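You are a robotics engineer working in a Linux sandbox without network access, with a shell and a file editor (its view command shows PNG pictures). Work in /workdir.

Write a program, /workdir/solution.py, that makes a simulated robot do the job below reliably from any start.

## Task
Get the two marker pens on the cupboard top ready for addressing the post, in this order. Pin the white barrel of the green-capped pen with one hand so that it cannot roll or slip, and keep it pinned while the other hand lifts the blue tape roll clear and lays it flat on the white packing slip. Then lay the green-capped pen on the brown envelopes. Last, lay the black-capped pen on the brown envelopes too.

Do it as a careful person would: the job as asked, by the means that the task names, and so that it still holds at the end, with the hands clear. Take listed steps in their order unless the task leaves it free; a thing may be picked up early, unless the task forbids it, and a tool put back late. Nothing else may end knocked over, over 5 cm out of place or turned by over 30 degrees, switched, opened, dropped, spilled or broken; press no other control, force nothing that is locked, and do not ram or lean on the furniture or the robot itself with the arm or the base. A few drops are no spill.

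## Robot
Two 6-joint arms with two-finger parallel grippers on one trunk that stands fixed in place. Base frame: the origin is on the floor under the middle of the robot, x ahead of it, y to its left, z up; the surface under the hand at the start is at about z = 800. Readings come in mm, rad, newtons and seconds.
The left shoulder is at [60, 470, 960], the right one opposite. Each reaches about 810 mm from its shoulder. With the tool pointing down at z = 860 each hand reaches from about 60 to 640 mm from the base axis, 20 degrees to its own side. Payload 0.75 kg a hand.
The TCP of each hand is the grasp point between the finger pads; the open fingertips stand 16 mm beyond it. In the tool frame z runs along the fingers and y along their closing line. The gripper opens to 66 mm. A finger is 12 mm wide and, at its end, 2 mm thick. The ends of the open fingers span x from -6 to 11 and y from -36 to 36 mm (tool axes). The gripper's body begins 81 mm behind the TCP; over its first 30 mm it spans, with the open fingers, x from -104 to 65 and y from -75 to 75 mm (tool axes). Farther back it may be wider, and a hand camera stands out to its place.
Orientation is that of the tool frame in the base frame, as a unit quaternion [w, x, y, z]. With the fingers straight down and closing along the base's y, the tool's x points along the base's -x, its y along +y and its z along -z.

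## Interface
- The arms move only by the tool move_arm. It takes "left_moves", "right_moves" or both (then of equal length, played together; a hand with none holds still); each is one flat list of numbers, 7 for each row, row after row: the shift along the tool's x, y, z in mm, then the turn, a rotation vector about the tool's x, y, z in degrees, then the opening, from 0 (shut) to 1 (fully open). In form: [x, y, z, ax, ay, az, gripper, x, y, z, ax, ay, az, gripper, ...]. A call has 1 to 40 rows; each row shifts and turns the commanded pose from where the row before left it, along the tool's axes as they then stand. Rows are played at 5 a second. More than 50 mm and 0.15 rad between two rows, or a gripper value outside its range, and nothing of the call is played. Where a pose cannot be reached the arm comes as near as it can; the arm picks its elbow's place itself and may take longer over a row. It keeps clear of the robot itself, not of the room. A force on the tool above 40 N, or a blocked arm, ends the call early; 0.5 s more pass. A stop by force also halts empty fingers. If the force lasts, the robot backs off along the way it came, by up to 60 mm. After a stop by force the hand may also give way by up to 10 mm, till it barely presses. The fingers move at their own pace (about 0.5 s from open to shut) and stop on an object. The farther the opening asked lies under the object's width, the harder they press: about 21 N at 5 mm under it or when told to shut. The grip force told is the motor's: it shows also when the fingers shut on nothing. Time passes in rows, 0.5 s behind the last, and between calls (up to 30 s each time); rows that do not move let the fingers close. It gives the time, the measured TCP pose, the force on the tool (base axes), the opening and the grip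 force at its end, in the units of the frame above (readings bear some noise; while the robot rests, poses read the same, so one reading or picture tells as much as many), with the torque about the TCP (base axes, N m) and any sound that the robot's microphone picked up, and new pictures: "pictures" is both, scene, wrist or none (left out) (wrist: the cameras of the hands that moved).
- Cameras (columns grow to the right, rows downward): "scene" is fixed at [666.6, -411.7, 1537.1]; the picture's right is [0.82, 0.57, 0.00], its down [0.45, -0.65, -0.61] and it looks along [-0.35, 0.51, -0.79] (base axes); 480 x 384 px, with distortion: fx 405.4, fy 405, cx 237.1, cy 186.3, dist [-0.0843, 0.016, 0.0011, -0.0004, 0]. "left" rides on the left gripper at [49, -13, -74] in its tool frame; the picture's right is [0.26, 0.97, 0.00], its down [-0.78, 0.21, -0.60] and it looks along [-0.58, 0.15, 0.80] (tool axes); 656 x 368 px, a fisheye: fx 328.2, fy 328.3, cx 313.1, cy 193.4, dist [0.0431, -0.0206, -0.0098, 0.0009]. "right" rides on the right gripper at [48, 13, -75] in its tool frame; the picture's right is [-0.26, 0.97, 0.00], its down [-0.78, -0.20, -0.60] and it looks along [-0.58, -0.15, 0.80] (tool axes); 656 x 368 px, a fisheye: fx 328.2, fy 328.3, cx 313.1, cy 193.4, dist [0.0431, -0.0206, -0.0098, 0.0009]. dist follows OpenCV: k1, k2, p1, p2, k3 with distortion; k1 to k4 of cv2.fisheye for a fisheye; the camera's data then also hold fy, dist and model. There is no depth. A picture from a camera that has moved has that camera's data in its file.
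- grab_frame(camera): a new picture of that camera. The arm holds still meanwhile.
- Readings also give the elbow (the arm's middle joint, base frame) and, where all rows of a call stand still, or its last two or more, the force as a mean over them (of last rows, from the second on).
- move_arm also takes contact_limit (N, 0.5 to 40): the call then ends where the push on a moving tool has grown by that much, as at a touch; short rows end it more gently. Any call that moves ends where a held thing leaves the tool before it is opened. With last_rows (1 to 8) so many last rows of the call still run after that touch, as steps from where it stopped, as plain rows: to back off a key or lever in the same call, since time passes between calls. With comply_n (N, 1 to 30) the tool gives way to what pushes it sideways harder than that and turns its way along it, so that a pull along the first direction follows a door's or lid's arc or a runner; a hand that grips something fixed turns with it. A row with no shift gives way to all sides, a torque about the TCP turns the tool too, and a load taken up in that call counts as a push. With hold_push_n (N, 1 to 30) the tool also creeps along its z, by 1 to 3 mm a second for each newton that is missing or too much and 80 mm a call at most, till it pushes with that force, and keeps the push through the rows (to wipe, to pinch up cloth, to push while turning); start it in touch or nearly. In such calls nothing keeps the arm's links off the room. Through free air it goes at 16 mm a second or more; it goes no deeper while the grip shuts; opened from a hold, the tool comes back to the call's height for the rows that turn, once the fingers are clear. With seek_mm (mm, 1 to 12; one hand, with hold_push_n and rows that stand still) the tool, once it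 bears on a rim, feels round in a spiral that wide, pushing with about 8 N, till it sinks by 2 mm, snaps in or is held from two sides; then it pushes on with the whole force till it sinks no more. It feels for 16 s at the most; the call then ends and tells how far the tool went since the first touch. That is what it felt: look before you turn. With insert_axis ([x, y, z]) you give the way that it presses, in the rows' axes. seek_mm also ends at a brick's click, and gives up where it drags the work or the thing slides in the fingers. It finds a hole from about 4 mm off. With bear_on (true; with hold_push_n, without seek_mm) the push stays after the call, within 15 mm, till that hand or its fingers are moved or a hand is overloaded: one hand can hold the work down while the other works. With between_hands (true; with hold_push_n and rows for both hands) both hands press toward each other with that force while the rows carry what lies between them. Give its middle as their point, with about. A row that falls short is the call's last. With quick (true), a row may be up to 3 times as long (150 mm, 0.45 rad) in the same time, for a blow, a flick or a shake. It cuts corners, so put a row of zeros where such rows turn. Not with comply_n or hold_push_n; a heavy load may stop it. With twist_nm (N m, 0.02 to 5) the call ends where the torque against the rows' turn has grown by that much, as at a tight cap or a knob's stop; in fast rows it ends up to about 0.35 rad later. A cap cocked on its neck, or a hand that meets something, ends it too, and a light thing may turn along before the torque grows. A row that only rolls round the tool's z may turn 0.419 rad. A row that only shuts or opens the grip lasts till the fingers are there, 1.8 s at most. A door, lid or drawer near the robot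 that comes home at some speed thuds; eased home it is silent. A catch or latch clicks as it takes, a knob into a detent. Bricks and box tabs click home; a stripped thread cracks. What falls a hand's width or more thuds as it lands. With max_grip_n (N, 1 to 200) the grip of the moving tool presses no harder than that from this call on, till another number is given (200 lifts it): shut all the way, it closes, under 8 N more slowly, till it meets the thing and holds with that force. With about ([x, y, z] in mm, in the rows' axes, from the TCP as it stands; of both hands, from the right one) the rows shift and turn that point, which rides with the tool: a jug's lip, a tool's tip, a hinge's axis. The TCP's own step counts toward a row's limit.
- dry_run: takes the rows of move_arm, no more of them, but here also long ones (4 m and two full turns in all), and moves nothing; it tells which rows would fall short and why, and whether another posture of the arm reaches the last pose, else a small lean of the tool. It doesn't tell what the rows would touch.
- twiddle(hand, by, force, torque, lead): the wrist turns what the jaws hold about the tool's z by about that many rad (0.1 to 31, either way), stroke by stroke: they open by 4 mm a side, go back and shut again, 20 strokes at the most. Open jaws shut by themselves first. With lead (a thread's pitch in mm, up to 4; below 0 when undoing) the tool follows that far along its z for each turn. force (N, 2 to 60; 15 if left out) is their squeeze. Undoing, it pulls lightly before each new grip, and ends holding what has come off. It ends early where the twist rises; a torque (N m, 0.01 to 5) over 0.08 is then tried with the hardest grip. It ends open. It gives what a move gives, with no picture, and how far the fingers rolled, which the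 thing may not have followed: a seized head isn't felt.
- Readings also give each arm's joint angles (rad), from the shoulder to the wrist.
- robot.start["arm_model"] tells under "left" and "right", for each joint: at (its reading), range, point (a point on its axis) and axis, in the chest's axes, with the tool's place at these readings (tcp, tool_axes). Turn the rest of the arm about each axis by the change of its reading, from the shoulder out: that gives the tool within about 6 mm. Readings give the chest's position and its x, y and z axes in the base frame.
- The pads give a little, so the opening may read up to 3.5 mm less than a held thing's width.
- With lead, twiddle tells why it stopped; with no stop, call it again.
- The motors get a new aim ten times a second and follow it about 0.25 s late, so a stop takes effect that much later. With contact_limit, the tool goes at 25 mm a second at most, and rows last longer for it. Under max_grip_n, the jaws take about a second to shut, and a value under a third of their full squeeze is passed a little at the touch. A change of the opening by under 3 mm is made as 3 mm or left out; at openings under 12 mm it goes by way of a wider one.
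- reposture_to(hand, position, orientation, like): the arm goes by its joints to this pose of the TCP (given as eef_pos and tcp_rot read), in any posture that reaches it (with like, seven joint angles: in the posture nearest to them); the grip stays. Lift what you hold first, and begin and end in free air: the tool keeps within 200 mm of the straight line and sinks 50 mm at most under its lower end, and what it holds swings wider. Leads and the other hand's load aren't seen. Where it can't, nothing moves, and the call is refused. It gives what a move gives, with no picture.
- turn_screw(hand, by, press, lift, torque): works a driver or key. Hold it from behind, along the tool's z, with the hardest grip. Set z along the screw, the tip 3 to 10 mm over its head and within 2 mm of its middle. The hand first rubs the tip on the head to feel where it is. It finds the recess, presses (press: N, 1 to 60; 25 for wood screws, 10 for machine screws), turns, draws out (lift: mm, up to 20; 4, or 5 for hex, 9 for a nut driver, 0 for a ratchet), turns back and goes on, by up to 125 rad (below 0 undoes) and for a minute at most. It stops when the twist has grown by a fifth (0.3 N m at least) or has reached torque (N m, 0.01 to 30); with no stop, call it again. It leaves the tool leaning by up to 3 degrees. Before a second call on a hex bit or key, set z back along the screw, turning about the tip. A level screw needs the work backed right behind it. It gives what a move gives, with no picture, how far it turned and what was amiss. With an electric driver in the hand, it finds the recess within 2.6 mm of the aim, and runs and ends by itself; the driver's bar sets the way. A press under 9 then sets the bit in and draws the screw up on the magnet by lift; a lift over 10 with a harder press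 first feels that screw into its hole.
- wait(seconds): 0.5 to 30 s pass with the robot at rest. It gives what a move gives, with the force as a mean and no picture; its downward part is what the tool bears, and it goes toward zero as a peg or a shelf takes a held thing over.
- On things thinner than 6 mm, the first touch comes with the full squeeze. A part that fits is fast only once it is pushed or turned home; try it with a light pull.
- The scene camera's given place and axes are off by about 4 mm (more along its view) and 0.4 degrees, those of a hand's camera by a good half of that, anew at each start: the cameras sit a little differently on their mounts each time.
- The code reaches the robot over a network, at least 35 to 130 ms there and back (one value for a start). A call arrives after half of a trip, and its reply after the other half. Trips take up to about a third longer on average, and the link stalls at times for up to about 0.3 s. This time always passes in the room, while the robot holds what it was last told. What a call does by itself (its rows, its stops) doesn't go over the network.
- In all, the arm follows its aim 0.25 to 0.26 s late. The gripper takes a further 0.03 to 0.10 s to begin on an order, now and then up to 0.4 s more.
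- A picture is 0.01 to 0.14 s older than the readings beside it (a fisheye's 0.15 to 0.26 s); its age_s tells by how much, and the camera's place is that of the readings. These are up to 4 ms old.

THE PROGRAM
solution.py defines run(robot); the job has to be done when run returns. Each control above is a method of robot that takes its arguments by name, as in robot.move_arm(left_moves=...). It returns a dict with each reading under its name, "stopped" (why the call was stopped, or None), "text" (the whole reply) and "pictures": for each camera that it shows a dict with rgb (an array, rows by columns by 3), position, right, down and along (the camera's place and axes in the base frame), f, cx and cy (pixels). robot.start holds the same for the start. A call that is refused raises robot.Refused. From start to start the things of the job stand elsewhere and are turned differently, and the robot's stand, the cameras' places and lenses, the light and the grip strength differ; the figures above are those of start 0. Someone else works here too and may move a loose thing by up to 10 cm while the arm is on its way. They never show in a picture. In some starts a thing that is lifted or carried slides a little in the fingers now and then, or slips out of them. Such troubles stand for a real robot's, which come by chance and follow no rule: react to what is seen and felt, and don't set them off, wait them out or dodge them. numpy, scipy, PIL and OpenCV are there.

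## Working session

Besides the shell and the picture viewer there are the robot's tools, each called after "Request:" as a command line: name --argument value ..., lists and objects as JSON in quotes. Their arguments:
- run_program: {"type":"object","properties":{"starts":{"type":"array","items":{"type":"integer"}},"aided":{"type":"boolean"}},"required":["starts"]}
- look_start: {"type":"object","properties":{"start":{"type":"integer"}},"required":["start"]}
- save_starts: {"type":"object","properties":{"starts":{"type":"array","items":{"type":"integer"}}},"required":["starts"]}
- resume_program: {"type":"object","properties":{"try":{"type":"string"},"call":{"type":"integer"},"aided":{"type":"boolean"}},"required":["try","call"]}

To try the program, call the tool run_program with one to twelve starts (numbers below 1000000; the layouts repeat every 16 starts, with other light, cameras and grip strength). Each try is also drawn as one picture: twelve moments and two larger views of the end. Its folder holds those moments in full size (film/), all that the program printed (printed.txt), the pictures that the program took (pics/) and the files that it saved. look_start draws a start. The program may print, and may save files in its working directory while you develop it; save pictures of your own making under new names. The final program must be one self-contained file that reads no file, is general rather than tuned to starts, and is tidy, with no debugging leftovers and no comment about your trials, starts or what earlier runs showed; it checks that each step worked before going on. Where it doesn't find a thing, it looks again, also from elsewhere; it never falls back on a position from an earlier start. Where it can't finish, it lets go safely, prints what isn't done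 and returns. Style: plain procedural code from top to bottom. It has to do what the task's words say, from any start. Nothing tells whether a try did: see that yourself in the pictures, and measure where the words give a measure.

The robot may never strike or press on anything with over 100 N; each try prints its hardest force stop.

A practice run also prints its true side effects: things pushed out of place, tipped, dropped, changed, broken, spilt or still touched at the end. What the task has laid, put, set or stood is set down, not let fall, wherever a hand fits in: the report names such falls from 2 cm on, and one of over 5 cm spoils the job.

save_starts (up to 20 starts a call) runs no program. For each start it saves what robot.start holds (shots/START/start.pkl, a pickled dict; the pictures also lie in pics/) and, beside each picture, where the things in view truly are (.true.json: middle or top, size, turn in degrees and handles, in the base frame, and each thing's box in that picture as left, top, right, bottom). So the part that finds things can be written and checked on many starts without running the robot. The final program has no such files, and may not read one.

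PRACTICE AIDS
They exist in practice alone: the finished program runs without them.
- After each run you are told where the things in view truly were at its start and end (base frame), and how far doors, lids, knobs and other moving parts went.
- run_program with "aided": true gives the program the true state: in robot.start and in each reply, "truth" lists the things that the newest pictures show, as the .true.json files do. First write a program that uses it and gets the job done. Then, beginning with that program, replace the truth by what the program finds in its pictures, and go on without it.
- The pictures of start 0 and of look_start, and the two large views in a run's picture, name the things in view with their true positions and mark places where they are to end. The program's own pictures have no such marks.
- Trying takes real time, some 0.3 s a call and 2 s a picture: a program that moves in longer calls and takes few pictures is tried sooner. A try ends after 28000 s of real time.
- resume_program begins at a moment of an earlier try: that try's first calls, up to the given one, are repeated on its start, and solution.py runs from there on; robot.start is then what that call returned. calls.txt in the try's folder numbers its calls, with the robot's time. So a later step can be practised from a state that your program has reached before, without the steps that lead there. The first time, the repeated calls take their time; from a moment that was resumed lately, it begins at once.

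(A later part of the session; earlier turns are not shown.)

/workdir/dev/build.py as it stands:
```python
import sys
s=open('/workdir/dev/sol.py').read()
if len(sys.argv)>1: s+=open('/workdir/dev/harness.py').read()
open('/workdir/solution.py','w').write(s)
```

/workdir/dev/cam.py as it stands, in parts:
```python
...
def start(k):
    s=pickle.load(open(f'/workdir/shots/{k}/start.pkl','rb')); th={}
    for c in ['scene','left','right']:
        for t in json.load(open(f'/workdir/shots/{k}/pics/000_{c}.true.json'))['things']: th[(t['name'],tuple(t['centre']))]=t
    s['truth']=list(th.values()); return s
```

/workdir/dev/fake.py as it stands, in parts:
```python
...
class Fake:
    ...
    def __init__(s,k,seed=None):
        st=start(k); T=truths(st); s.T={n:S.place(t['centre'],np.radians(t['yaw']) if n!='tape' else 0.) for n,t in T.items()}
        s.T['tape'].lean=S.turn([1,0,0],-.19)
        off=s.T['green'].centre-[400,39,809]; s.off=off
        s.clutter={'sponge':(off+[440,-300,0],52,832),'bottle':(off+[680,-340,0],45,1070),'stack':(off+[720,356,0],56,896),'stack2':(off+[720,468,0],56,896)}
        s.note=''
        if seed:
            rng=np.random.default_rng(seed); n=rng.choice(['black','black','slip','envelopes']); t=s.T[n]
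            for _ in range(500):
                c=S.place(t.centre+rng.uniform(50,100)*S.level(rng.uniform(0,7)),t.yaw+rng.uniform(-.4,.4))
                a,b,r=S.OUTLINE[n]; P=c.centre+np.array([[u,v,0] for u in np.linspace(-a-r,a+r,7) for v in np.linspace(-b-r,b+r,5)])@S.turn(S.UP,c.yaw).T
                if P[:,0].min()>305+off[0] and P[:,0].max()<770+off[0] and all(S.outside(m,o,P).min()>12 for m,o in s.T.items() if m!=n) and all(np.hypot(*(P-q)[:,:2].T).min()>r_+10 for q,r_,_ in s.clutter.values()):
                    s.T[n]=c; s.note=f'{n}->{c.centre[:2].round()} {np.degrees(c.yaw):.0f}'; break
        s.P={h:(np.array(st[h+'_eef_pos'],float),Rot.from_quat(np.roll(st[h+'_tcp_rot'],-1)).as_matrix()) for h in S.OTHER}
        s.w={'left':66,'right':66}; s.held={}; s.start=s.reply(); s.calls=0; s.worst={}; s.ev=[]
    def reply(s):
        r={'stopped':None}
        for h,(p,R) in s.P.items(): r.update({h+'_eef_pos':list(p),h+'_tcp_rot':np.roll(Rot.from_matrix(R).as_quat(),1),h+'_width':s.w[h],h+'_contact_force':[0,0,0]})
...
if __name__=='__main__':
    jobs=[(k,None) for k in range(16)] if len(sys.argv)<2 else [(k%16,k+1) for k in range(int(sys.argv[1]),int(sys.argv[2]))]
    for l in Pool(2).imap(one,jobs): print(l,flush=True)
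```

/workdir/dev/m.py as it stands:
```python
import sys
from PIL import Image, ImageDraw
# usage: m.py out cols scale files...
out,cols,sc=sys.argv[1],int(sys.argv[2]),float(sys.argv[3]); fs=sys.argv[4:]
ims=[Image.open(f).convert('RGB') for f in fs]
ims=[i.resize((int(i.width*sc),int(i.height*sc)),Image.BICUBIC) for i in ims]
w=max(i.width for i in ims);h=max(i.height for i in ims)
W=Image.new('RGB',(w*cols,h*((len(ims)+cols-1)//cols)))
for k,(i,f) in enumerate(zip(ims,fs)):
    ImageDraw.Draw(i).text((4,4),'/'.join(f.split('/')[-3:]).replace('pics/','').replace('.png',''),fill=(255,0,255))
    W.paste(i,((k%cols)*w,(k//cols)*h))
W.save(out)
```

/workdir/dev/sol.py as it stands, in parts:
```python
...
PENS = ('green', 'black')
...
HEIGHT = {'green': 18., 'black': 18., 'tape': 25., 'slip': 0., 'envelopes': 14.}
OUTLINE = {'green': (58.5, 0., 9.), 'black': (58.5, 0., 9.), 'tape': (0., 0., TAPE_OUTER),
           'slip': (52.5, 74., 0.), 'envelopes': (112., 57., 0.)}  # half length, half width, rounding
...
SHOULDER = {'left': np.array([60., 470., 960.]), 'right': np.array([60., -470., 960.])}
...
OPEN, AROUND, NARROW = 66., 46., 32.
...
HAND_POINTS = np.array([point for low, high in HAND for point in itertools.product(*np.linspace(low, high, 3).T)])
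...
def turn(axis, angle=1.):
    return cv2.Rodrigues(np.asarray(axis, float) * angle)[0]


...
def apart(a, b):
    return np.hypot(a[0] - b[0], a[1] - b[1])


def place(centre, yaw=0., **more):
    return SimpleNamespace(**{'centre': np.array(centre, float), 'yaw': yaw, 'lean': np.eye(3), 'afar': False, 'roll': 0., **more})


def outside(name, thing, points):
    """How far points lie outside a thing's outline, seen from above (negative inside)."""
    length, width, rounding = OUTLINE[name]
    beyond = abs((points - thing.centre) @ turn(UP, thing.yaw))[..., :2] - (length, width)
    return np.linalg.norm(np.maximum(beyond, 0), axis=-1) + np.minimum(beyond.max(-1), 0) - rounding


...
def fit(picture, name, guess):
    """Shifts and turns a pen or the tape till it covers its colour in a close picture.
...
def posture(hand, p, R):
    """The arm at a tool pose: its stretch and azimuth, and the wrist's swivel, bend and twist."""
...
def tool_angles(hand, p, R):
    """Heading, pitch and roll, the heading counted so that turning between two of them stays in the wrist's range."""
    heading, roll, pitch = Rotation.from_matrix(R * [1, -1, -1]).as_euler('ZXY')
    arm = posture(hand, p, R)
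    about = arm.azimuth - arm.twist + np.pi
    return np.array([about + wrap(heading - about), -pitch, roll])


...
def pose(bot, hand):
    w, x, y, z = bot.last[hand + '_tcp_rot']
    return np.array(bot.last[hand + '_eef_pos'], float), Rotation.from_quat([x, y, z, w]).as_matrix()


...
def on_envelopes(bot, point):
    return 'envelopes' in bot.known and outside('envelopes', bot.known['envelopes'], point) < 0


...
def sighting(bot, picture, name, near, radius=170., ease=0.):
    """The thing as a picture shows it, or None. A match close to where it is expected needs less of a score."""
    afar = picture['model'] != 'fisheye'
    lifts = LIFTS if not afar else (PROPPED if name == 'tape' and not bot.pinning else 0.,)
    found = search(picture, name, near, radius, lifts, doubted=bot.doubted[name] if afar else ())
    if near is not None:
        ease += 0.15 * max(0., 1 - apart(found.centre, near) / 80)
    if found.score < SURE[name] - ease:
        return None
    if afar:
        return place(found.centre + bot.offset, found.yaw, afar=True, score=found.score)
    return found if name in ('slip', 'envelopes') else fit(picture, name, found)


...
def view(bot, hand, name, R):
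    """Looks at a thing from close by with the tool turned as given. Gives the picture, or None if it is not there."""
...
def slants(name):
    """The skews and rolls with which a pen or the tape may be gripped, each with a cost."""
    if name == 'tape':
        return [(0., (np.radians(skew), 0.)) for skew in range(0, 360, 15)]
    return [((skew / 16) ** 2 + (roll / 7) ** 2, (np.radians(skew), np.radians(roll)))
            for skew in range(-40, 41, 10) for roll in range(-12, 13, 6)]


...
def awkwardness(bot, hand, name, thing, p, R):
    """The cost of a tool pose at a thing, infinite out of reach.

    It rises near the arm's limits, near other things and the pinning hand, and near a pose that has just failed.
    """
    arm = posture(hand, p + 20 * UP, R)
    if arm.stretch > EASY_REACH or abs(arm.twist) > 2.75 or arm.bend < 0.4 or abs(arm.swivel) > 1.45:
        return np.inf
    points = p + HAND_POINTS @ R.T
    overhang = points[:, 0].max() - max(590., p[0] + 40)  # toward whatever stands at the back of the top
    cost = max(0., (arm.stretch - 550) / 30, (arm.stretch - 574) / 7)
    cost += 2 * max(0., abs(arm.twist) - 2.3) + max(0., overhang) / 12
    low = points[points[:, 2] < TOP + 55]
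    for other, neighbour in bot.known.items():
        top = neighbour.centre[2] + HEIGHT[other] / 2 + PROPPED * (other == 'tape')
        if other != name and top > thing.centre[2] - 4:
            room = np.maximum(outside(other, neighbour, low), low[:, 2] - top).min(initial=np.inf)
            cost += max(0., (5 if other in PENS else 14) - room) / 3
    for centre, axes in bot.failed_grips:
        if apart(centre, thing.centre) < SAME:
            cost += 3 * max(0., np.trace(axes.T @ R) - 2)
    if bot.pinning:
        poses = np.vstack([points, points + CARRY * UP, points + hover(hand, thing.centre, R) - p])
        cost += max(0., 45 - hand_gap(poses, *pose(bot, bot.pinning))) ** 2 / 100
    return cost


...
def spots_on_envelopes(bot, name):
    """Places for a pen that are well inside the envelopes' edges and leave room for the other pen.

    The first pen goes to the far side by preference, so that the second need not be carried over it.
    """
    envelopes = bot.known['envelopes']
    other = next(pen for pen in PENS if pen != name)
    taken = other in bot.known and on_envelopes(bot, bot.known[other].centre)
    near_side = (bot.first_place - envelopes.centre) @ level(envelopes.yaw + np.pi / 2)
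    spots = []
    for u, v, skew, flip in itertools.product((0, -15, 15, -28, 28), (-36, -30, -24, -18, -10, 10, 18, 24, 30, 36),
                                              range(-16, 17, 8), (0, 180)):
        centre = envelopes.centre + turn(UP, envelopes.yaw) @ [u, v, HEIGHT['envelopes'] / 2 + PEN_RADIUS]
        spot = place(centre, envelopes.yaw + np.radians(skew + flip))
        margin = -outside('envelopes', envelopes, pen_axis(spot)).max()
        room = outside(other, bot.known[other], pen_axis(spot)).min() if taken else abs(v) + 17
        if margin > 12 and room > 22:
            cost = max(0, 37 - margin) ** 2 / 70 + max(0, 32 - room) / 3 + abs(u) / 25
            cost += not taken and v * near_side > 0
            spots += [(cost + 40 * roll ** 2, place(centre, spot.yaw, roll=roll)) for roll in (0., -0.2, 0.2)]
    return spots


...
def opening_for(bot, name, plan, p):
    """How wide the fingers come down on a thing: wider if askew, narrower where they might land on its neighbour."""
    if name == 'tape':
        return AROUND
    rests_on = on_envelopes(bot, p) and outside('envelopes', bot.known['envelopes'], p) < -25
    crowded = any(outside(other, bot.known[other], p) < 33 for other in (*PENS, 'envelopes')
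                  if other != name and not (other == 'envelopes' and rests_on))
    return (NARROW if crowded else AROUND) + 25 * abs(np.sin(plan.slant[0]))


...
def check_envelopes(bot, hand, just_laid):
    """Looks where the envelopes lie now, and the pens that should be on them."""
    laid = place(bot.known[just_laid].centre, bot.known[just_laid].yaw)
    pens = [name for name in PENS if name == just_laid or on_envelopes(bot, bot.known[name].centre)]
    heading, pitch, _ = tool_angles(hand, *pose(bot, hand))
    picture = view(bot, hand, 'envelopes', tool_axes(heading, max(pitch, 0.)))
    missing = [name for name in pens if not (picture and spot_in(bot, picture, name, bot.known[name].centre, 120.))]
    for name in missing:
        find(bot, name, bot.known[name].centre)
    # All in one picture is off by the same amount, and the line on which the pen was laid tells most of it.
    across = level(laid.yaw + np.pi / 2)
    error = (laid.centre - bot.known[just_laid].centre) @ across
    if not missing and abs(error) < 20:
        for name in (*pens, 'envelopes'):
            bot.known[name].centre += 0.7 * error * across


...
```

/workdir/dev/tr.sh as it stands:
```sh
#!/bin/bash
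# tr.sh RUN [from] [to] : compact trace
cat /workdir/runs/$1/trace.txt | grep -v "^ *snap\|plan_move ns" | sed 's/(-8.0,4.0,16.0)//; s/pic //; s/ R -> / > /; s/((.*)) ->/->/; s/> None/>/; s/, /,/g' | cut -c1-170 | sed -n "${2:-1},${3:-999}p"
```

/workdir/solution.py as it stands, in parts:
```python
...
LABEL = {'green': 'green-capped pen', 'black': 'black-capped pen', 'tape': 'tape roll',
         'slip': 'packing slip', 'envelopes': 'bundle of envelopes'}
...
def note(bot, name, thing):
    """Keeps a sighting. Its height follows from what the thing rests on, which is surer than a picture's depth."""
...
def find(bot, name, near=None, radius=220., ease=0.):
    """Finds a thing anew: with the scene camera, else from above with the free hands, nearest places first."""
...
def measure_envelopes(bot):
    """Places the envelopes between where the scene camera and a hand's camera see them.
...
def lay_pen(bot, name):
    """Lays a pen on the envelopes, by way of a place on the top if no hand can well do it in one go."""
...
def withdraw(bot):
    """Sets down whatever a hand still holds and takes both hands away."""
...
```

```bash
cd /workdir/dev; python - <<'E'
s=open('fake.py').read()
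s=s.replace("""        s.note=''
        if seed:""","""        s.note=''
        if seed and seed>=1000:
            rng=np.random.default_rng(seed)
            pts=lambda n,c:c.centre+np.array([[u,v,0] for u in np.linspace(-1,1,9)*(S.OUTLINE[n][0]+S.OUTLINE[n][2]) for v in np.linspace(-1,1,5)*(S.OUTLINE[n][1]+S.OUTLINE[n][2])])@S.turn(S.UP,c.yaw).T
            for n in('envelopes','slip','black'): z=s.T.pop(n).centre[2]; setattr(s,n,z)
            for n,lo,hi,lim in(('envelopes',(425,-170),(575,-85),650),('slip',(400,205),(575,385),620),('black',(510,-50),(665,130),720)):
                while 1:
                    c=S.place([*(rng.uniform(lo,hi)+off[:2]),getattr(s,n)],rng.uniform(-np.pi,np.pi)); P=pts(n,c)
                    if min(S.apart(c.centre,h) for h in S.SHOULDER.values())<lim and P[:,0].min()>310+off[0] and all(S.outside(m,o,P).min()>15 for m,o in s.T.items()) and all(np.hypot(*(P-q)[:,:2].T).min()>r_+10 for q,r_,_ in s.clutter.values()): break
                s.T[n]=c
            s.note=' '.join(f'{n[0]}{s.T[n].centre[:2].round().astype(int).tolist()},{np.degrees(s.T[n].yaw):.0f}' for n in('envelopes','black')).replace(', ',',')
        elif seed:""")
open('fake.py','w').write(s)
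E
time python fake.py 999 1099 > fk.out; grep -c . fk.out; grep "Stopped\|bottl\|spong\|stack\|bulk\|wall\|'twist': (-\|hands\| m[12]\?[0-9])" fk.out | cut -c1-300
```

```text
100
(9, 1002) e[533,-291],20 b[617,-22],-78 n189 15s gR(p29 s-0 r0 o2 d467 t1.7>2.7 m30) bL(p-46 s-20 r-6 o14 d582 t0.6>-0.9) bR(p-20 s0 r0 o2 d528 t1.7>0.1 m27)  {'twist': (-0.04, 107), 'table': (20.02, 120)}
(12, 1005) e[476,-90],-119 b[658,84],-120 n171 28s gR(p29 s0 r0 o2 d529 t2.2>2.4 m39) ['Stopped: the black-capped pen could not be reached or set down on the envelopes.', 'Not done: lay the black-capped pen on the envelopes.'] 
(13, 1006) e[498,-97],98 b[595,125],-130 n193 5s gR(p20 s0 r0 o2 d554 t2.4>2.0 m30) bL(p29 s20 r-6 o1 d580 t1.7>1.5) bR(p-20 s0 r0 o2 d560 t0.8>-1.3 m27)  
(15, 1008) e[582,-98],-50 b[589,174],-17 n171 74s gR(p-30 s10 r6 o1 d580 t-0.6>1.9 m31) ['Stopped: the black-capped pen could not be reached or set down on the envelopes.', 'Not done: lay the black-capped pen on the envelopes.'] {'table': (18.49, 15)}
(15, 1024) e[523,-98],-47 b[697,146],65 n171 33s gR(p-30 s10 r0 o13 d579 t-0.7>1.8 m33) ['Stopped: the black-capped pen could not be reached or set down on the envelopes.', 'Not done: lay the black-capped pen on the envelopes.'] 
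(9, 1034) e[622,-306],-152 b[574,-172],4 n146 8s gR(p29 s-0 r0 o2 d467 t1.7>2.7 m39) bR(p-30 s0 r0 o2 d504 t0.8>-0.3 m33)  {'twist': (-0.01, 107)}
(10, 1035) e[617,-276],-178 b[600,-104],-165 n148 8s gR(p20 s-10 r0 o2 d576 t-0.9>-2.6 m30) bR(p29 s0 r-0 o2 d556 t-2.6>-2.5 m27)  
(13, 1038) e[474,-162],-38 b[626,119],134 n193 5s gR(p-20 s0 r0 o2 d558 t-0.8>-2.1 m39) bL(p36 s-0 r0 o2 d544 t-2.6>-1.6) bR(p-20 s0 r0 o2 d551 t-0.6>1.6 m33)  {'twist': (-0.03, 115), 'table': (15.88, 124)}
(15, 1040) e[577,-102],119 b[674,106],-37 n191 24s gR(p29 s0 r-6 o14 d575 t2.3>1.4 m29) bL(p-46 s0 r0 o3 d564 t0.3>-1.8) bR(p-20 s0 r0 o53 d525 t0.8>-1.5 m19)  {'bend': (0.24, 114), 'table': (18.49, 15)}
(8, 1065) e[575,-153],124 b[579,94],-90 n191 32s gR(p29 s-0 r0 o2 d529 t2.2>-1.2 m38) bL(p-30 s-10 r-6 o1 d557 t1.1>0.7) bR(p20 s-10 r0 o2 d571 t-0.9>-1.5 m24)  
(9, 1066) e[537,-264],-170 b[634,-60],-16 n146 9s gR(p10 s0 r0 o1 d560 t-0.7>-2.7 m30) bR(p29 s-20 r6 o54 d578 t-2.3>-2.3 m27)  
(13, 1070) e[459,-87],-145 b[622,23],-160 n150 4s gR(p-20 s0 r0 o2 d558 t-0.8>0.2 m39) bR(p-39 s-10 r6 o44 d583 t0.5>1.3 m33)  {'bulk': (3.52, 126)}
(14, 1071) e[568,-143],118 b[581,47],119 n189 34s gR(p20 s0 r0 o2 d554 t2.4>-1.2 m32) bL(p36 s-10 r0 o2 d548 t-2.7>-2.1) bR(p10 s-0 r-0 o1 d533 t2.2>1.5 m39)  {'twist': (-0.03, 111), 'table': (15.88, 120)}
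(15, 1072) e[553,-62],139 b[591,100],107 n191 16s gR(p-30 s10 r6 o1 d580 t-0.6>1.8 m37) bL(p29 s-10 r6 o1 d547 t-2.4>-1.4) bR(p-30 s10 r0 o53 d524 t0.2>1.6 m15)  
(15, 1088) e[560,-117],133 b[599,166],-74 n191 18s gR(p-30 s10 r0 o13 d579 t-0.7>1.9 m38) bL(p29 s-10 r0 o2 d537 t-2.2>-1.7) bR(p-30 s0 r0 o2 d564 t-0.7>1.7 m24)  
(1, 1090) e[577,-105],-60 b[663,92],154 n173 68s gR(p-30 s10 r6 o1 d580 t-0.6>1.9 m28) ['Stopped: the black-capped pen could not be reached or set down on the envelopes.', 'Not done: lay the black-capped pen on the envelopes.'] {'table': (18.49, 17)}
(3, 1092) e[573,-124],-145 b[518,-25],63 n148 12s gR(p36 s0 r-0 o2 d512 t1.9>2.6 m30) bR(p-30 s0 r6 o14 d521 t-0.5>0.1 m27)  {'twist': (-0.08, 109), 'table': (15.88, 82)}
real	8m18.934s
user	16m8.589s
sys	0m0.445s
```

```bash
cd /workdir/dev; python - <<'E'
from cam import start
s=start(0)
m=s['arm_model']['right']
print([j['range'] for j in m['joints']] if 'joints' in m else m)
E
python - <<'E'
s=open('sol.py').read()
def rep(a,b):
    global s
    assert s.count(a)==1,a
    s=s.replace(a,b)
rep("for skew in range(-40, 41, 10) for roll","for skew in range(-60, 61, 10) for roll")
rep("""            spots += [(cost + 40 * roll ** 2, place(centre, spot.yaw, roll=roll)) for roll in (0., -0.2, 0.2)]
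""","""            spots += [(cost + 40 * roll ** 2, place(centre, spot.yaw, roll=roll))
                      for roll in (0., -0.2, 0.2, -0.42, 0.42)]
""")
rep("""    points = p + HAND_POINTS @ R.T
    overhang""","""    points = p + HAND_POINTS @ R.T
    if points[HAND_POINTS[:, 2] < -60, 2].min() < thing.centre[2]:
        return np.inf
    overhang""")
rep("""    return (NARROW if crowded else AROUND) + 25 * abs(np.sin(plan.slant[0]))""","""    return min(OPEN, (NARROW if crowded else AROUND) + 28 * abs(np.sin(plan.slant[0])))""")
open('sol.py','w').write(s)
s=open('fake.py').read()
s=s.replace("else [(k%16,k+1) for k in range(int(sys.argv[1]),int(sys.argv[2]))]","else [(k%16,k+1) for k in (range(int(sys.argv[1]),int(sys.argv[2])) if len(sys.argv)>2 else [int(a)-1 for a in sys.argv[1].split(',')])]")
open('fake.py','w').write(s)
E
time python fake.py 1005,1008,1024,1090,45,49,1040,1072,1065,1002 | cut -c1-300
```

```text
{'at': [0.93305, 0.41748, 0.0, 1.20882, -0.00105, 1.52856, 0.93148], 'range': [[-3.05433, 3.05433], [-1.81514, 1.22173], [0.0, 0.0], [0.03491, 3.10669], [-3.05433, 3.05433], [-1.8326, 2.19911], [-3.05433, 3.05433]], 'point': [[60.0, -470.0, -48.1], [60.0, -470.0, 0.0], [60.0, -470.0, 0.0], [164.8, -328.5, 250.1], [283.7, -168.1, 239.0], [343.2, -87.9, 233.4], [342.4, -89.1, 128.7]], 'axis': [[0.0, 0.0, 1.0], [-0.8035, 0.5954, 0.0], [0.0, 0.0, 0.0], [-0.8035, 0.5954, 0.0], [0.5944, 0.8022, -0.0555], [-0.8035, 0.5953, -0.001], [-0.0071, -0.0113, -0.9999]], 'slides': [False, False, False, False, False, False, False], 'tcp': [341.8, -90.1, 33.7], 'tool_axes': [[-1.0, -0.0008, 0.0063], [-0.0009, 0.9999, -0.0113], [-0.0063, -0.0113, -0.9999]]}
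(12, 1005) e[476,-90],-119 b[658,84],-120 n191 5s gR(p29 s0 r0 o2 d529 t2.2>2.4 m39) bL(p-46 s-50 r-6 o1 d586 t1.2>1.8) bR(p-10 s-0 r0 o1 d554 t-0.5>-0.3 m33)  {'table': (20.02, 122)}
(15, 1008) e[582,-98],-50 b[589,174],-17 n191 35s gR(p-30 s10 r6 o1 d580 t-0.6>1.9 m31) bL(p29 s-10 r0 o2 d512 t2.4>1.6) bR(p20 s0 r0 o2 d565 t-2.4>-1.3 m41)  {'table': (18.49, 15)}
(15, 1024) e[523,-98],-47 b[697,146],65 n192 17s gR(p-30 s10 r0 o13 d579 t-0.7>1.8 m33) bL(p-46 s50 r12 o0 d586 t-1.4>-1.9) bR(p29 s0 r0 o2 d572 t-2.3>-1.3 m40)  {'table': (19.69, 122)}
(1, 1090) e[577,-105],-60 b[663,92],154 n193 34s gR(p-30 s10 r6 o1 d580 t-0.6>1.9 m28) bL(p-46 s0 r0 o3 d562 t-0.3>-1.8) bR(p20 s0 r0 o2 d565 t-2.4>-1.2 m29)  {'table': (18.49, 17)}
(12, 45) envelopes->[ 602. -162.] 115 n191 44s gR(p29 s0 r0 o2 d529 t2.2>-1.2 m28) bL(p29 s10 r0 o2 d572 t2.1>1.8) bR(p10 s0 r0 o1 d535 t-2.1>-1.3 m30)  
(0, 49) black->[701. -35.] 114 n173 39s gR(p20 s-0 r0 o2 d554 t2.4>0.7 m39) ['Stopped: the black-capped pen could not be reached or set down on the envelopes.', 'Not done: lay the black-capped pen on the envelopes.'] 
(15, 1040) e[577,-102],119 b[674,106],-37 n191 34s gR(p29 s0 r-6 o14 d575 t2.3>1.4 m29) bL(p-46 s0 r0 o3 d564 t0.3>-1.8) bR(p-10 s0 r0 o54 d555 t0.7>-1.8 m29)  {'bend': (0.24, 114), 'table': (18.49, 15)}
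(15, 1072) e[553,-62],139 b[591,100],107 n191 20s gR(p-30 s10 r6 o1 d580 t-0.6>1.8 m37) bL(p29 s-10 r6 o1 d547 t-2.4>-1.4) bR(p-20 s0 r0 o53 d559 t-0.1>1.9 m35)  
(8, 1065) e[575,-153],124 b[579,94],-90 n191 37s gR(p29 s-0 r0 o2 d529 t2.2>-1.2 m38) bL(p-30 s-10 r-6 o1 d557 t1.1>0.7) bR(p-0 s0 r0 o0 d533 t-0.9>-1.6 m36)  
(9, 1002) e[533,-291],20 b[617,-22],-78 n189 17s gR(p29 s-0 r0 o2 d467 t1.7>2.7 m30) bL(p-46 s-20 r-6 o14 d582 t0.7>-0.9) bR(p-20 s0 r0 o2 d528 t1.7>0.1 m27)  {'twist': (-0.04, 107), 'table': (20.02, 120)}
real	2m31.766s
user	4m37.673s
sys	0m0.173s
```

```bash
cd /workdir/dev; python - <<'E'
s=open('sol.py').read()
def rep(a,b):
    global s
    assert s.count(a)==1,a
    s=s.replace(a,b)
rep("""    heading, pitch, _ = tool_angles(hand, *pose(bot, hand))
    picture = view""","""    heading, pitch, _ = tool_angles(hand, *pose(bot, hand))
    twist = posture(hand, *pose(bot, hand)).twist
    heading += twist - np.clip(twist, -2.4, 2.4)
    picture = view""")
open('sol.py','w').write(s)
E
python fake.py 1002,1034,1038,1071,1092,26,10,42 | cut -c1-260
for r in 011_start140 018_start1008; do grep -n "^lay_pen\|^measure" -A3 ../runs/$r/trace.txt | grep -o "^[0-9]*.lay_pen.*\|#[0-9]*" | tr '\n' ' '; echo; grep -B6 "^lay_pen black" ../runs/$r/trace.txt | cut -c1-150; grep "^lay_pen black" -B30 ../runs/$r/trace.txt | grep -o "#[0-9]*" | tail -1; done
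```

```text
(9, 1002) e[533,-291],20 b[617,-22],-78 n189 16s gR(p29 s-0 r0 o2 d467 t1.7>2.7 m30) bL(p-46 s-20 r-6 o14 d582 t0.7>-0.9) bR(p-20 s0 r0 o2 d528 t1.7>0.1 m27)  {'twist': (-0.01, 92), 'table': (20.02, 120)}
(9, 1034) e[622,-306],-152 b[574,-172],4 n146 8s gR(p29 s-0 r0 o2 d467 t1.7>2.7 m39) bR(p-30 s0 r0 o2 d504 t0.8>-0.3 m33)  {'twist': (0.12, 92)}
(13, 1038) e[474,-162],-38 b[626,119],134 n193 6s gR(p-20 s0 r0 o2 d558 t-0.8>-2.1 m39) bL(p36 s-0 r0 o2 d544 t-2.6>-1.6) bR(p-20 s0 r0 o2 d551 t-0.6>1.6 m33)  {'twist': (-0.03, 115), 'table': (15.88, 124)}
(14, 1071) e[568,-143],118 b[581,47],119 n189 35s gR(p20 s0 r0 o2 d554 t2.4>-1.2 m32) bL(p36 s-10 r0 o2 d548 t-2.7>-2.1) bR(p10 s-0 r-0 o1 d533 t2.2>1.5 m39)  {'twist': (-0.03, 111), 'table': (15.88, 120)}
(3, 1092) e[573,-124],-145 b[518,-25],63 n148 16s gR(p36 s0 r-0 o2 d512 t1.9>2.6 m30) bR(p-30 s0 r6 o14 d521 t-0.5>0.1 m27)  {'twist': (0.08, 94), 'table': (15.88, 82)}
(9, 26) envelopes->[ 555. -263.] -159 n147 12s gR(p29 s-0 r0 o2 d467 t1.7>2.7 m38) bR(p29 s-20 r6 o44 d582 t-2.5>-2.4 m32)  {'twist': (0.08, 92)}
(9, 10) envelopes->[ 553. -319.] -185 n146 7s gR(p20 s-10 r0 o2 d576 t-0.9>-2.6 m39) bR(p36 s-10 r6 o44 d575 t-2.1>-1.7 m33)  {'table': (15.06, 117)}
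(9, 42) black->[ 616. -169.] -34 n146 3s gR(p-20 s0 r0 o2 d488 t-1.2>0.3 m39) bR(p20 s-10 r6 o1 d574 t-2.0>-2.7 m33)  
#105 #106 103:lay_pen green { #113 142:lay_pen black { 
  search pic envelopes [561, -94, 807] 170.0 (-8.0,4.0,16.0) -> <[557, -106, 799] y104 s0.62> 
  search pic green [533, -110, 823] 120.0 (-8.0,4.0,16.0) -> <[541, -104, 825] y100 s0.94> 
  fit pic green <[541, -104, 825] y100 s0.94> -> <[542, -104, 816] y98 a0.82> 
 } check_envelopes -> None 
 rests_on_envelopes green -> True 
} lay_pen -> None 
lay_pen black {
#168
#104 #105 107:lay_pen green { #114 147:lay_pen black { 
  search pic envelopes [417, -124, 807] 170.0 (-8.0,4.0,16.0) doubted=() -> <[421, -122, 799] y176 s0.80> 
  search pic green [418, -140, 823] 120.0 (-8.0,4.0,16.0) doubted=() -> <[412, -138, 825] y172 s0.96> 
  fit pic green <[412, -138, 825] y172 s0.96> -> <[410, -139, 820] y173 a0.89> 
 } check_envelopes -> None 
 rests_on_envelopes green -> True 
} lay_pen -> None 
lay_pen black {
#170
```

```bash
cd /workdir/dev; cat > tail1.py <<'E'

def _run(robot):
    global slants, spots_on_envelopes
    bot = SimpleNamespace(robot=robot, last=robot.start, opening={'left': OPEN, 'right': OPEN},
                          known={}, doubted={name: [] for name in LABEL}, offset=np.zeros(3),
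                          pinning='right', first_place=np.array([400.,39,809]), failed_grips=[])
    bot.pinning=None
    for n in ('envelopes','black'): find(bot,n)
    note(bot,'tape',place(SLIP)); note(bot,'slip',place(SLIP)); bot.known['tape'].afar=True
    find(bot,'green',bot.known['envelopes'].centre,100.)
    measure_envelopes(bot)
    s0,e0=slants,spots_on_envelopes
    if MODE=='roll': spots_on_envelopes=lambda b,n:[(c-7,s) for c,s in e0(b,n) if abs(s.roll)>.3]
    else: slants=lambda n:[(c-9,s) for c,s in s0(n) if abs(s[0])>.8]
    try: lay_pen(bot,'black')
    except Unfinished as e: print(e)
    withdraw(bot)
E
python build.py debug; (cat tail1.py; echo "MODE='roll'; SLIP=[415,260,812]") >> ../solution.py
```

```text
(no output)
```

Request:
resume_program --try "011_start140" --call 168

```text
start 140: the program ran to its end; ended at 428 s after 154 calls; force stops 0; side effects: none; picture: runs/019_start140/film.png
truly, at the start (base frame, mm): marker pen middle [400.0, 39.0, 809.0], turned 90.0 degrees; masking tape middle [401.0, 98.0, 822.0], turned -89.0 degrees; packing slip middle [415.0, 260.0, 800.0], turned 153.0 degrees; bundle of envelopes middle [557.0, -100.0, 807.0], turned 101.0 degrees; marker pen middle [601.0, 124.0, 809.0], turned -159.0 degrees; sponge middle [440.0, -300.0, 816.0]; right packing cupboard door middle [307.0, -153.0, 640.0], turned to 0.0 degrees (shut 0.0, open 108.0)
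truly, at the end (base frame, mm): marker pen middle [530.0, -104.0, 823.0], turned 95.0 degrees; masking tape middle [420.0, 269.0, 813.0], turned -44.0 degrees; packing slip middle [415.0, 260.0, 800.0], turned 153.0 degrees; bundle of envelopes middle [546.0, -104.0, 807.0], turned 101.0 degrees; marker pen middle [578.0, -93.0, 822.0], turned 94.0 degrees; sponge middle [440.0, -300.0, 816.0]; right packing cupboard door middle [307.0, -153.0, 640.0], turned to 0.0 degrees (shut 0.0, open 108.0); left packing cupboard door middle [307.0, 393.0, 640.0], turned to 0.0 degrees (shut 0.0, open 108.0)
truly, parts that move: right packing cupboard door turns from 0 (shut) to 108 (open) degrees: 0 at the start, 0 to 0 on the way, 0 at the end; left packing cupboard door turns from 0 (shut) to 108 (open) degrees: 0 at the start, 0 to 0 on the way, 0 at the end; spray bottle trigger turns from 0 (shut) to 20 (open) degrees: -0 at the start, -0 to -0 on the way, -0 at the end
```

```bash
cd /workdir/dev; ./tr.sh 019_start140 | tail -32 | cut -c1-150; python build.py debug; (cat tail1.py; echo "MODE='skew'; SLIP=[555,228,812]") >> ../solution.py
```

```text
   search envelopes [558,-90,807] 130.0 (0.0) doubted=() -> <[558,-76,807] y100 s0.72> 
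  } has_moved -> False 
  creep right [570,-90,850] > True @[569.9,-89.4,850.0] [100,0,-24] F[0,2,6] w15.6 t379 #117
  press_down right 2 -> 832.7 @[571.1,-89.0,832.7] [100,0,-24] F[1,2,8] w15.6 t388 #119
  grip right 32.0 -> @[572.5,-89.1,835.9] [100,0,-25] F[-6,-5,4] w31.0 t391 #121
  creep right [571,-89,863] > True @[573.0,-88.3,864.1] [100,0,-25] F[-4,-3,-8] w31.7 t397 #127
 } bring -> True 
 check_envelopes right black {
  travel right [560,-12,929] > @[481.2,-83.1,930.2] [100,0,0] F[4,2,6] w65.5 t401 #131
  search envelopes [558,-90,807] 170.0  doubted=() -> <[552,-110,799] y104 s0.36> 
  find envelopes [558,-90,807] {
   travel right [230,-200,1020] > @[227.8,-199.3,1024.3] [180,0,-1] F[3,7,3] w65.5 t407 #135
   search envelopes [558,-90,807] 220.0 (0.0) doubted=([558,-78,807]) -> <[550,-80,807] y100 s0.62> 
   travel right [461,-132,960] > @[462.7,-132.8,960.0] [218,-17,0] F[17,13,2] w65.5 t412 #140
   search envelopes [558,-90,807] 220.0  doubted=() -> <[546,-110,811] y108 s0.51> 
  } find -> 
  find green [530,-172,823] {
   travel right [230,-200,1020] > @[228.0,-200.3,1020.0] [180,0,0] F[7,12,1] w65.5 t416 #144
   search green [530,-172,823] 220.0 (0.0) doubted=([530,-160,823]) -> <[532,-120,809] y96 s0.54> 
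   travel right [436,-201,981] > @[437.4,-202.5,981.7] [212,-14,0] F[14,9,2] w65.5 t422 #149
   search green [530,-172,823] 220.0  doubted=() -> <[534,-102,825] y100 s0.66> 
   fit green <[534,-102,825] y100 s0.66> -> <[531,-103,825] y101 a0.75> 
  } find -> 
  find black [564,-107,823] {
   travel right [230,-200,1020] > @[228.5,-199.9,1020.6] [180,0,0] F[9,11,2] w65.5 t428 #153
   search black [564,-107,823] 220.0 (0.0) doubted=() -> <[580,-109,809] y92 s0.66> 
  } find -> 
 } check_envelopes -> 
 rests_on_envelopes black -> True 
} lay_pen -> 
withdraw  {
} withdraw -> 
```

Request:
resume_program --try "018_start1008" --call 170

```text
start 1008: the program ran to its end; ended at 322 s after 80 calls; force stops 0; side effects: none; picture: runs/020_start1008/film.png
truly, at the start (base frame, mm): marker pen middle [400.0, 39.0, 809.0], turned 90.0 degrees; masking tape middle [401.0, 98.0, 822.0], turned -89.0 degrees; packing slip middle [554.0, 229.0, 800.0], turned 1.0 degrees; bundle of envelopes middle [429.0, -128.0, 807.0], turned -7.0 degrees; marker pen middle [619.0, -43.0, 809.0], turned 101.0 degrees; sponge middle [440.0, -300.0, 816.0]; right packing cupboard door middle [307.0, -153.0, 640.0], turned to 0.0 degrees (shut 0.0, open 108.0); spray bottle trigger middle [680.0, -303.0, 1025.0], turned to -0.0 degrees (shut 0.0, open 20.0); spray bottle middle [680.0, -340.0, 935.0], turned -90.0 degrees
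truly, at the end (base frame, mm): marker pen middle [418.0, -141.0, 823.0], turned 169.0 degrees; masking tape middle [555.0, 227.0, 813.0], turned -42.0 degrees; packing slip middle [555.0, 228.0, 800.0], turned 1.0 degrees; bundle of envelopes middle [430.0, -128.0, 807.0], turned -7.0 degrees; marker pen middle [417.0, -88.0, 822.0], turned -8.0 degrees; sponge middle [440.0, -300.0, 816.0]; right packing cupboard door middle [307.0, -153.0, 640.0], turned to 0.0 degrees (shut 0.0, open 108.0); left packing cupboard door middle [307.0, 393.0, 640.0], turned to 0.0 degrees (shut 0.0, open 108.0)
truly, parts that move: right packing cupboard door turns from 0 (shut) to 108 (open) degrees: 0 at the start, 0 to 0 on the way, 0 at the end; spray bottle trigger turns from 0 (shut) to 20 (open) degrees: -0 at the start, -0 to -0 on the way, -0 at the end; left packing cupboard door turns from 0 (shut) to 108 (open) degrees: 0 at the start, 0 to 0 on the way, 0 at the end
```

```bash
cd /workdir/dev; ./tr.sh 020_start1008 | awk '/^lay_pen black/{f=1} f' | cut -c1-150 | head -30;  ./tr.sh 019_start140 | sed -n 1,30p | cut -c1-150; ls ../runs/019_start140/pics/*.png | tail -9
```

```text
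lay_pen black {
 plan_move right black -> (7.6,[right off0 turn180 pitch-39 slant[-50,6] <[422,-97,823] y352>])  (0s)
 plan_move left black -> (9.2,[left off45 turn0 pitch-46 slant[50,0] <[400,4,809] y180>])  (0s)
 plan_move right black -> (5.9,[right off0 turn180 pitch-39 slant[-50,6] <[400,4,809] y20>])  (0s)
 take black [right off0 turn180 pitch-39 slant[-50,6] <[422,-97,823] y352>] {
  travel right [534,-118,885] > @[535.3,-114.8,889.6] [231,-39,6] F[4,3,5] w65.7 t244 #22
  search black [612,-55,809] 170.0  doubted=() -> <[612,-55,813] y96 s0.91> 
  fit black <[612,-55,813] y96 s0.91> -> <[630,-46,803] y101 a0.61> 
  creep right [625,-51,851] > True @[625.4,-50.0,850.6] [231,-39,6] F[10,7,4] w65.7 t251 #27
   search black [630,-46,809] 22.0 [-10,0,10] (1.8) -> <[626,-50,809] y101 s0.45> 
   fit black <[626,-50,809] y101 s0.45> -> <[625,-49,806] y103 a0.57> 
  confirm right black -> True 
  creep right [620,-54,839] > True @[617.6,-51.6,830.8] [233,-38,6] F[18,12,0] w65.7 t252 #29
  press_down right 2 -> 822.9 @[621.4,-50.1,822.9] [233,-40,6] F[-9,-6,8] w65.7 t261 #31
  creep right [620,-54,840] > True @[621.2,-53.1,841.2] [233,-39,6] F[-6,-4,-6] w65.7 t266 #37
  creep right [620,-54,824] > True @[622.2,-54.0,822.7] [233,-39,6] F[-16,-10,3] w65.7 t273 #44
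  grip right 0 -> @[622.3,-54.2,822.6] [232,-39,6] F[1,2,4] w15.5 t275 #45
 } take -> True 
 bring black [right off0 turn180 pitch-39 slant[-50,6] <[422,-97,823] y352>] envelopes {
  creep right [622,-54,869] > True @[622.7,-53.3,865.7] [232,-39,6] F[1,1,-8] w15.5 t282 #53
  carry right [416,-96,869] > True @[415.6,-95.3,880.0] [172,-39,0] F[6,13,-6] w15.5 t289 #57
  has_moved envelopes {
   search envelopes [428,-130,807] 12.0 yaws=[3,3,3,3,3] -> <[428,-128,807] y172 s0.42> 
   search envelopes [418,-127,807] 130.0 (0.0) doubted=() -> <[428,-129,807] y172 s0.42> 
  } has_moved -> False 
  creep right [416,-96,848] > True @[415.7,-96.3,844.9] [172,-39,0] F[-4,-9,2] w15.5 t295 #65
  press_down right 2 -> 833.4 @[416.7,-95.0,833.4] [172,-39,0] F[-3,-4,6] w15.5 t305 #67
  grip right 32.0 -> @[416.6,-95.1,833.5] [173,-39,1] F[0,0,2] w32.5 t307 #69
  creep right [417,-95,863] > True @[416.5,-94.8,861.0] [172,-39,0] F[-1,-2,-9] w32.5 t312 #74
 } bring -> True 
find envelopes {
 travel right [230,-200,1020] > @[227.1,-201.8,1021.6] [180,0,0] F[6,11,5] w65.5 t222 #3
 search envelopes None 220.0 (0.0) doubted=() -> <[558,-78,807] y100 s0.78> 
} find -> 
find black {
 search black None 220.0 (0.0) doubted=() -> <[604,136,809] y200 s0.92> 
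} find -> 
find green [558,-78,807] 100.0 {
 search green [558,-78,807] 100.0 (0.0) doubted=() -> <[542,-118,809] y96 s0.64> 
} find -> 
measure_envelopes  {
 has_moved envelopes {
  search envelopes [558,-78,807] 12.0 yaws=[2,2,2,2,2] -> <[558,-78,807] y100 s0.78> 
  search envelopes [558,-78,807] 130.0 (0.0) doubted=() -> <[558,-78,807] y100 s0.78> 
 } has_moved -> False 
 travel right [482,-62,929] > @[471.8,-73.6,926.3] [180,0,0] F[-22,-20,-6] w65.5 t229 #10
 search envelopes [558,-78,807] 170.0  doubted=() -> <[558,-100,811] y108 s0.56> 
 calibrate <[558,-78,807] y100 s0.78> <[558,-100,807] y108 s0.56> -> 
} measure_envelopes -> 
lay_pen black {
 plan_move right black -> (inf,None)  (1s)
 plan_move left black -> (2.8,[left off0 turn180 pitch29 slant[-10,0] <[400,-66,809] y160>])  (1s)
 plan_move right black -> (inf,None)  (1s)
 travel right [230,-200,1020] > @[227.1,-200.5,1022.5] [180,0,0] F[4,8,0] w65.5 t238 #14
 take black [left off0 turn180 pitch29 slant[-10,0] <[400,-66,809] y160>] {
  travel left [589,135,921] > @[585.6,130.3,917.5] [10,28,0] F[-21,18,-1] w66.0 t246 #17
  search black [604,124,809] 170.0  doubted=() -> <[610,122,825] y200 s0.92> 
  fit black <[610,122,825] y200 s0.92> -> <[611,122,815] y199 a0.84> 
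  creep left [603,121,848] > True @[603.1,121.1,845.1] [9,29,0] F[-23,20,0] w66.0 t253 #23
   search black [611,122,809] 22.0 [-10,0,10] (3.5) -> <[605,122,819] y199 s0.70> 
../runs/019_start140/pics/286_right.png
../runs/019_start140/pics/291_right.png
../runs/019_start140/pics/320_scene.png
../runs/019_start140/pics/341_right.png
../runs/019_start140/pics/345_scene.png
../runs/019_start140/pics/350_right.png
../runs/019_start140/pics/354_scene.png
../runs/019_start140/pics/359_right.png
../runs/019_start140/pics/363_scene.png
```

```bash
cd /workdir/runs/019_start140/pics; ls *.png | tr '\n' ' '; python /workdir/dev/m.py /workdir/dev/v.png 2 1 $(ls *_right.png | tail -6 | head -1) 341_right.png 350_right.png 359_right.png
```

```text
199_right.png 203_scene.png 204_scene.png 205_scene.png 206_scene.png 210_right.png 218_left.png 225_left.png 286_right.png 291_right.png 320_scene.png 341_right.png 345_scene.png 350_right.png 354_scene.png 359_right.png 363_scene.png 
```

View /workdir/dev/v.png

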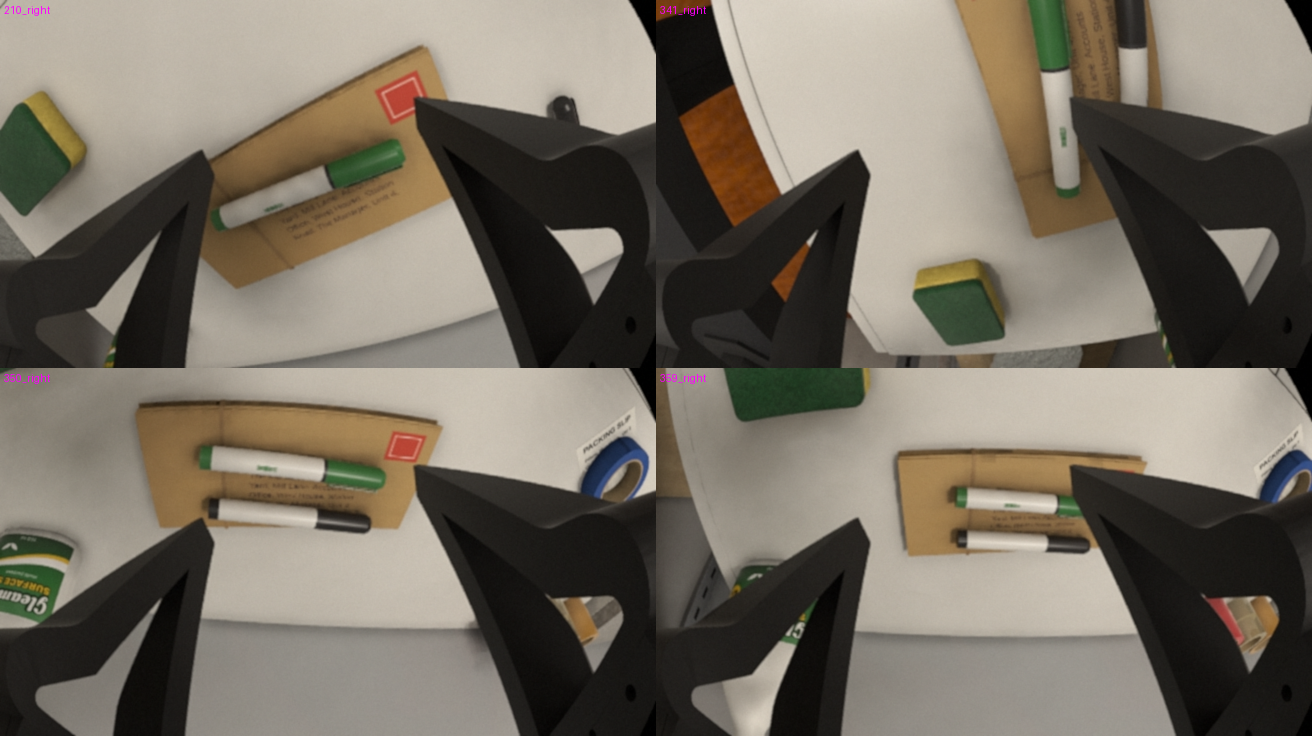

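```bash
cd /workdir/dev; python - <<'E'
s=open('sol.py').read()
def rep(a,b):
    global s
    assert s.count(a)==1,a
    s=s.replace(a,b)
rep("""    if afar:
        return place(found.centre + bot.offset, found.yaw, afar=True, score=found.score)
    return found if name in ('slip', 'envelopes') else fit(picture, name, found)
""","""    if not afar:
        return found if name in ('slip', 'envelopes') else fit(picture, name, found)
    centre, sight = found.centre + bot.offset, found.centre - picture['position']
    if name in PENS and on_envelopes(bot, centre):
        centre += sight * HEIGHT['envelopes'] / sight[2]
    return place(centre, found.yaw, afar=True, score=found.score)
""")
open('sol.py','w').write(s)
E
cp sol.py sol_v7.py; python build.py debug; python fake.py 3,4 | cut -c1-100
```

```text
(2, 3) envelopes->[ 516. -104.] 18 n189 7s gR(p-30 s0 r0 o2 d530 t-1.0>0.7 m39) bL(p29 s-10 r6 o14 d
(3, 4) slip->[496. 258.] -50 n191 4s gR(p20 s-0 r0 o34 d526 t2.3 tL(p-3 s0 r-11 o45 d439 t2.3>2.2)>2
```

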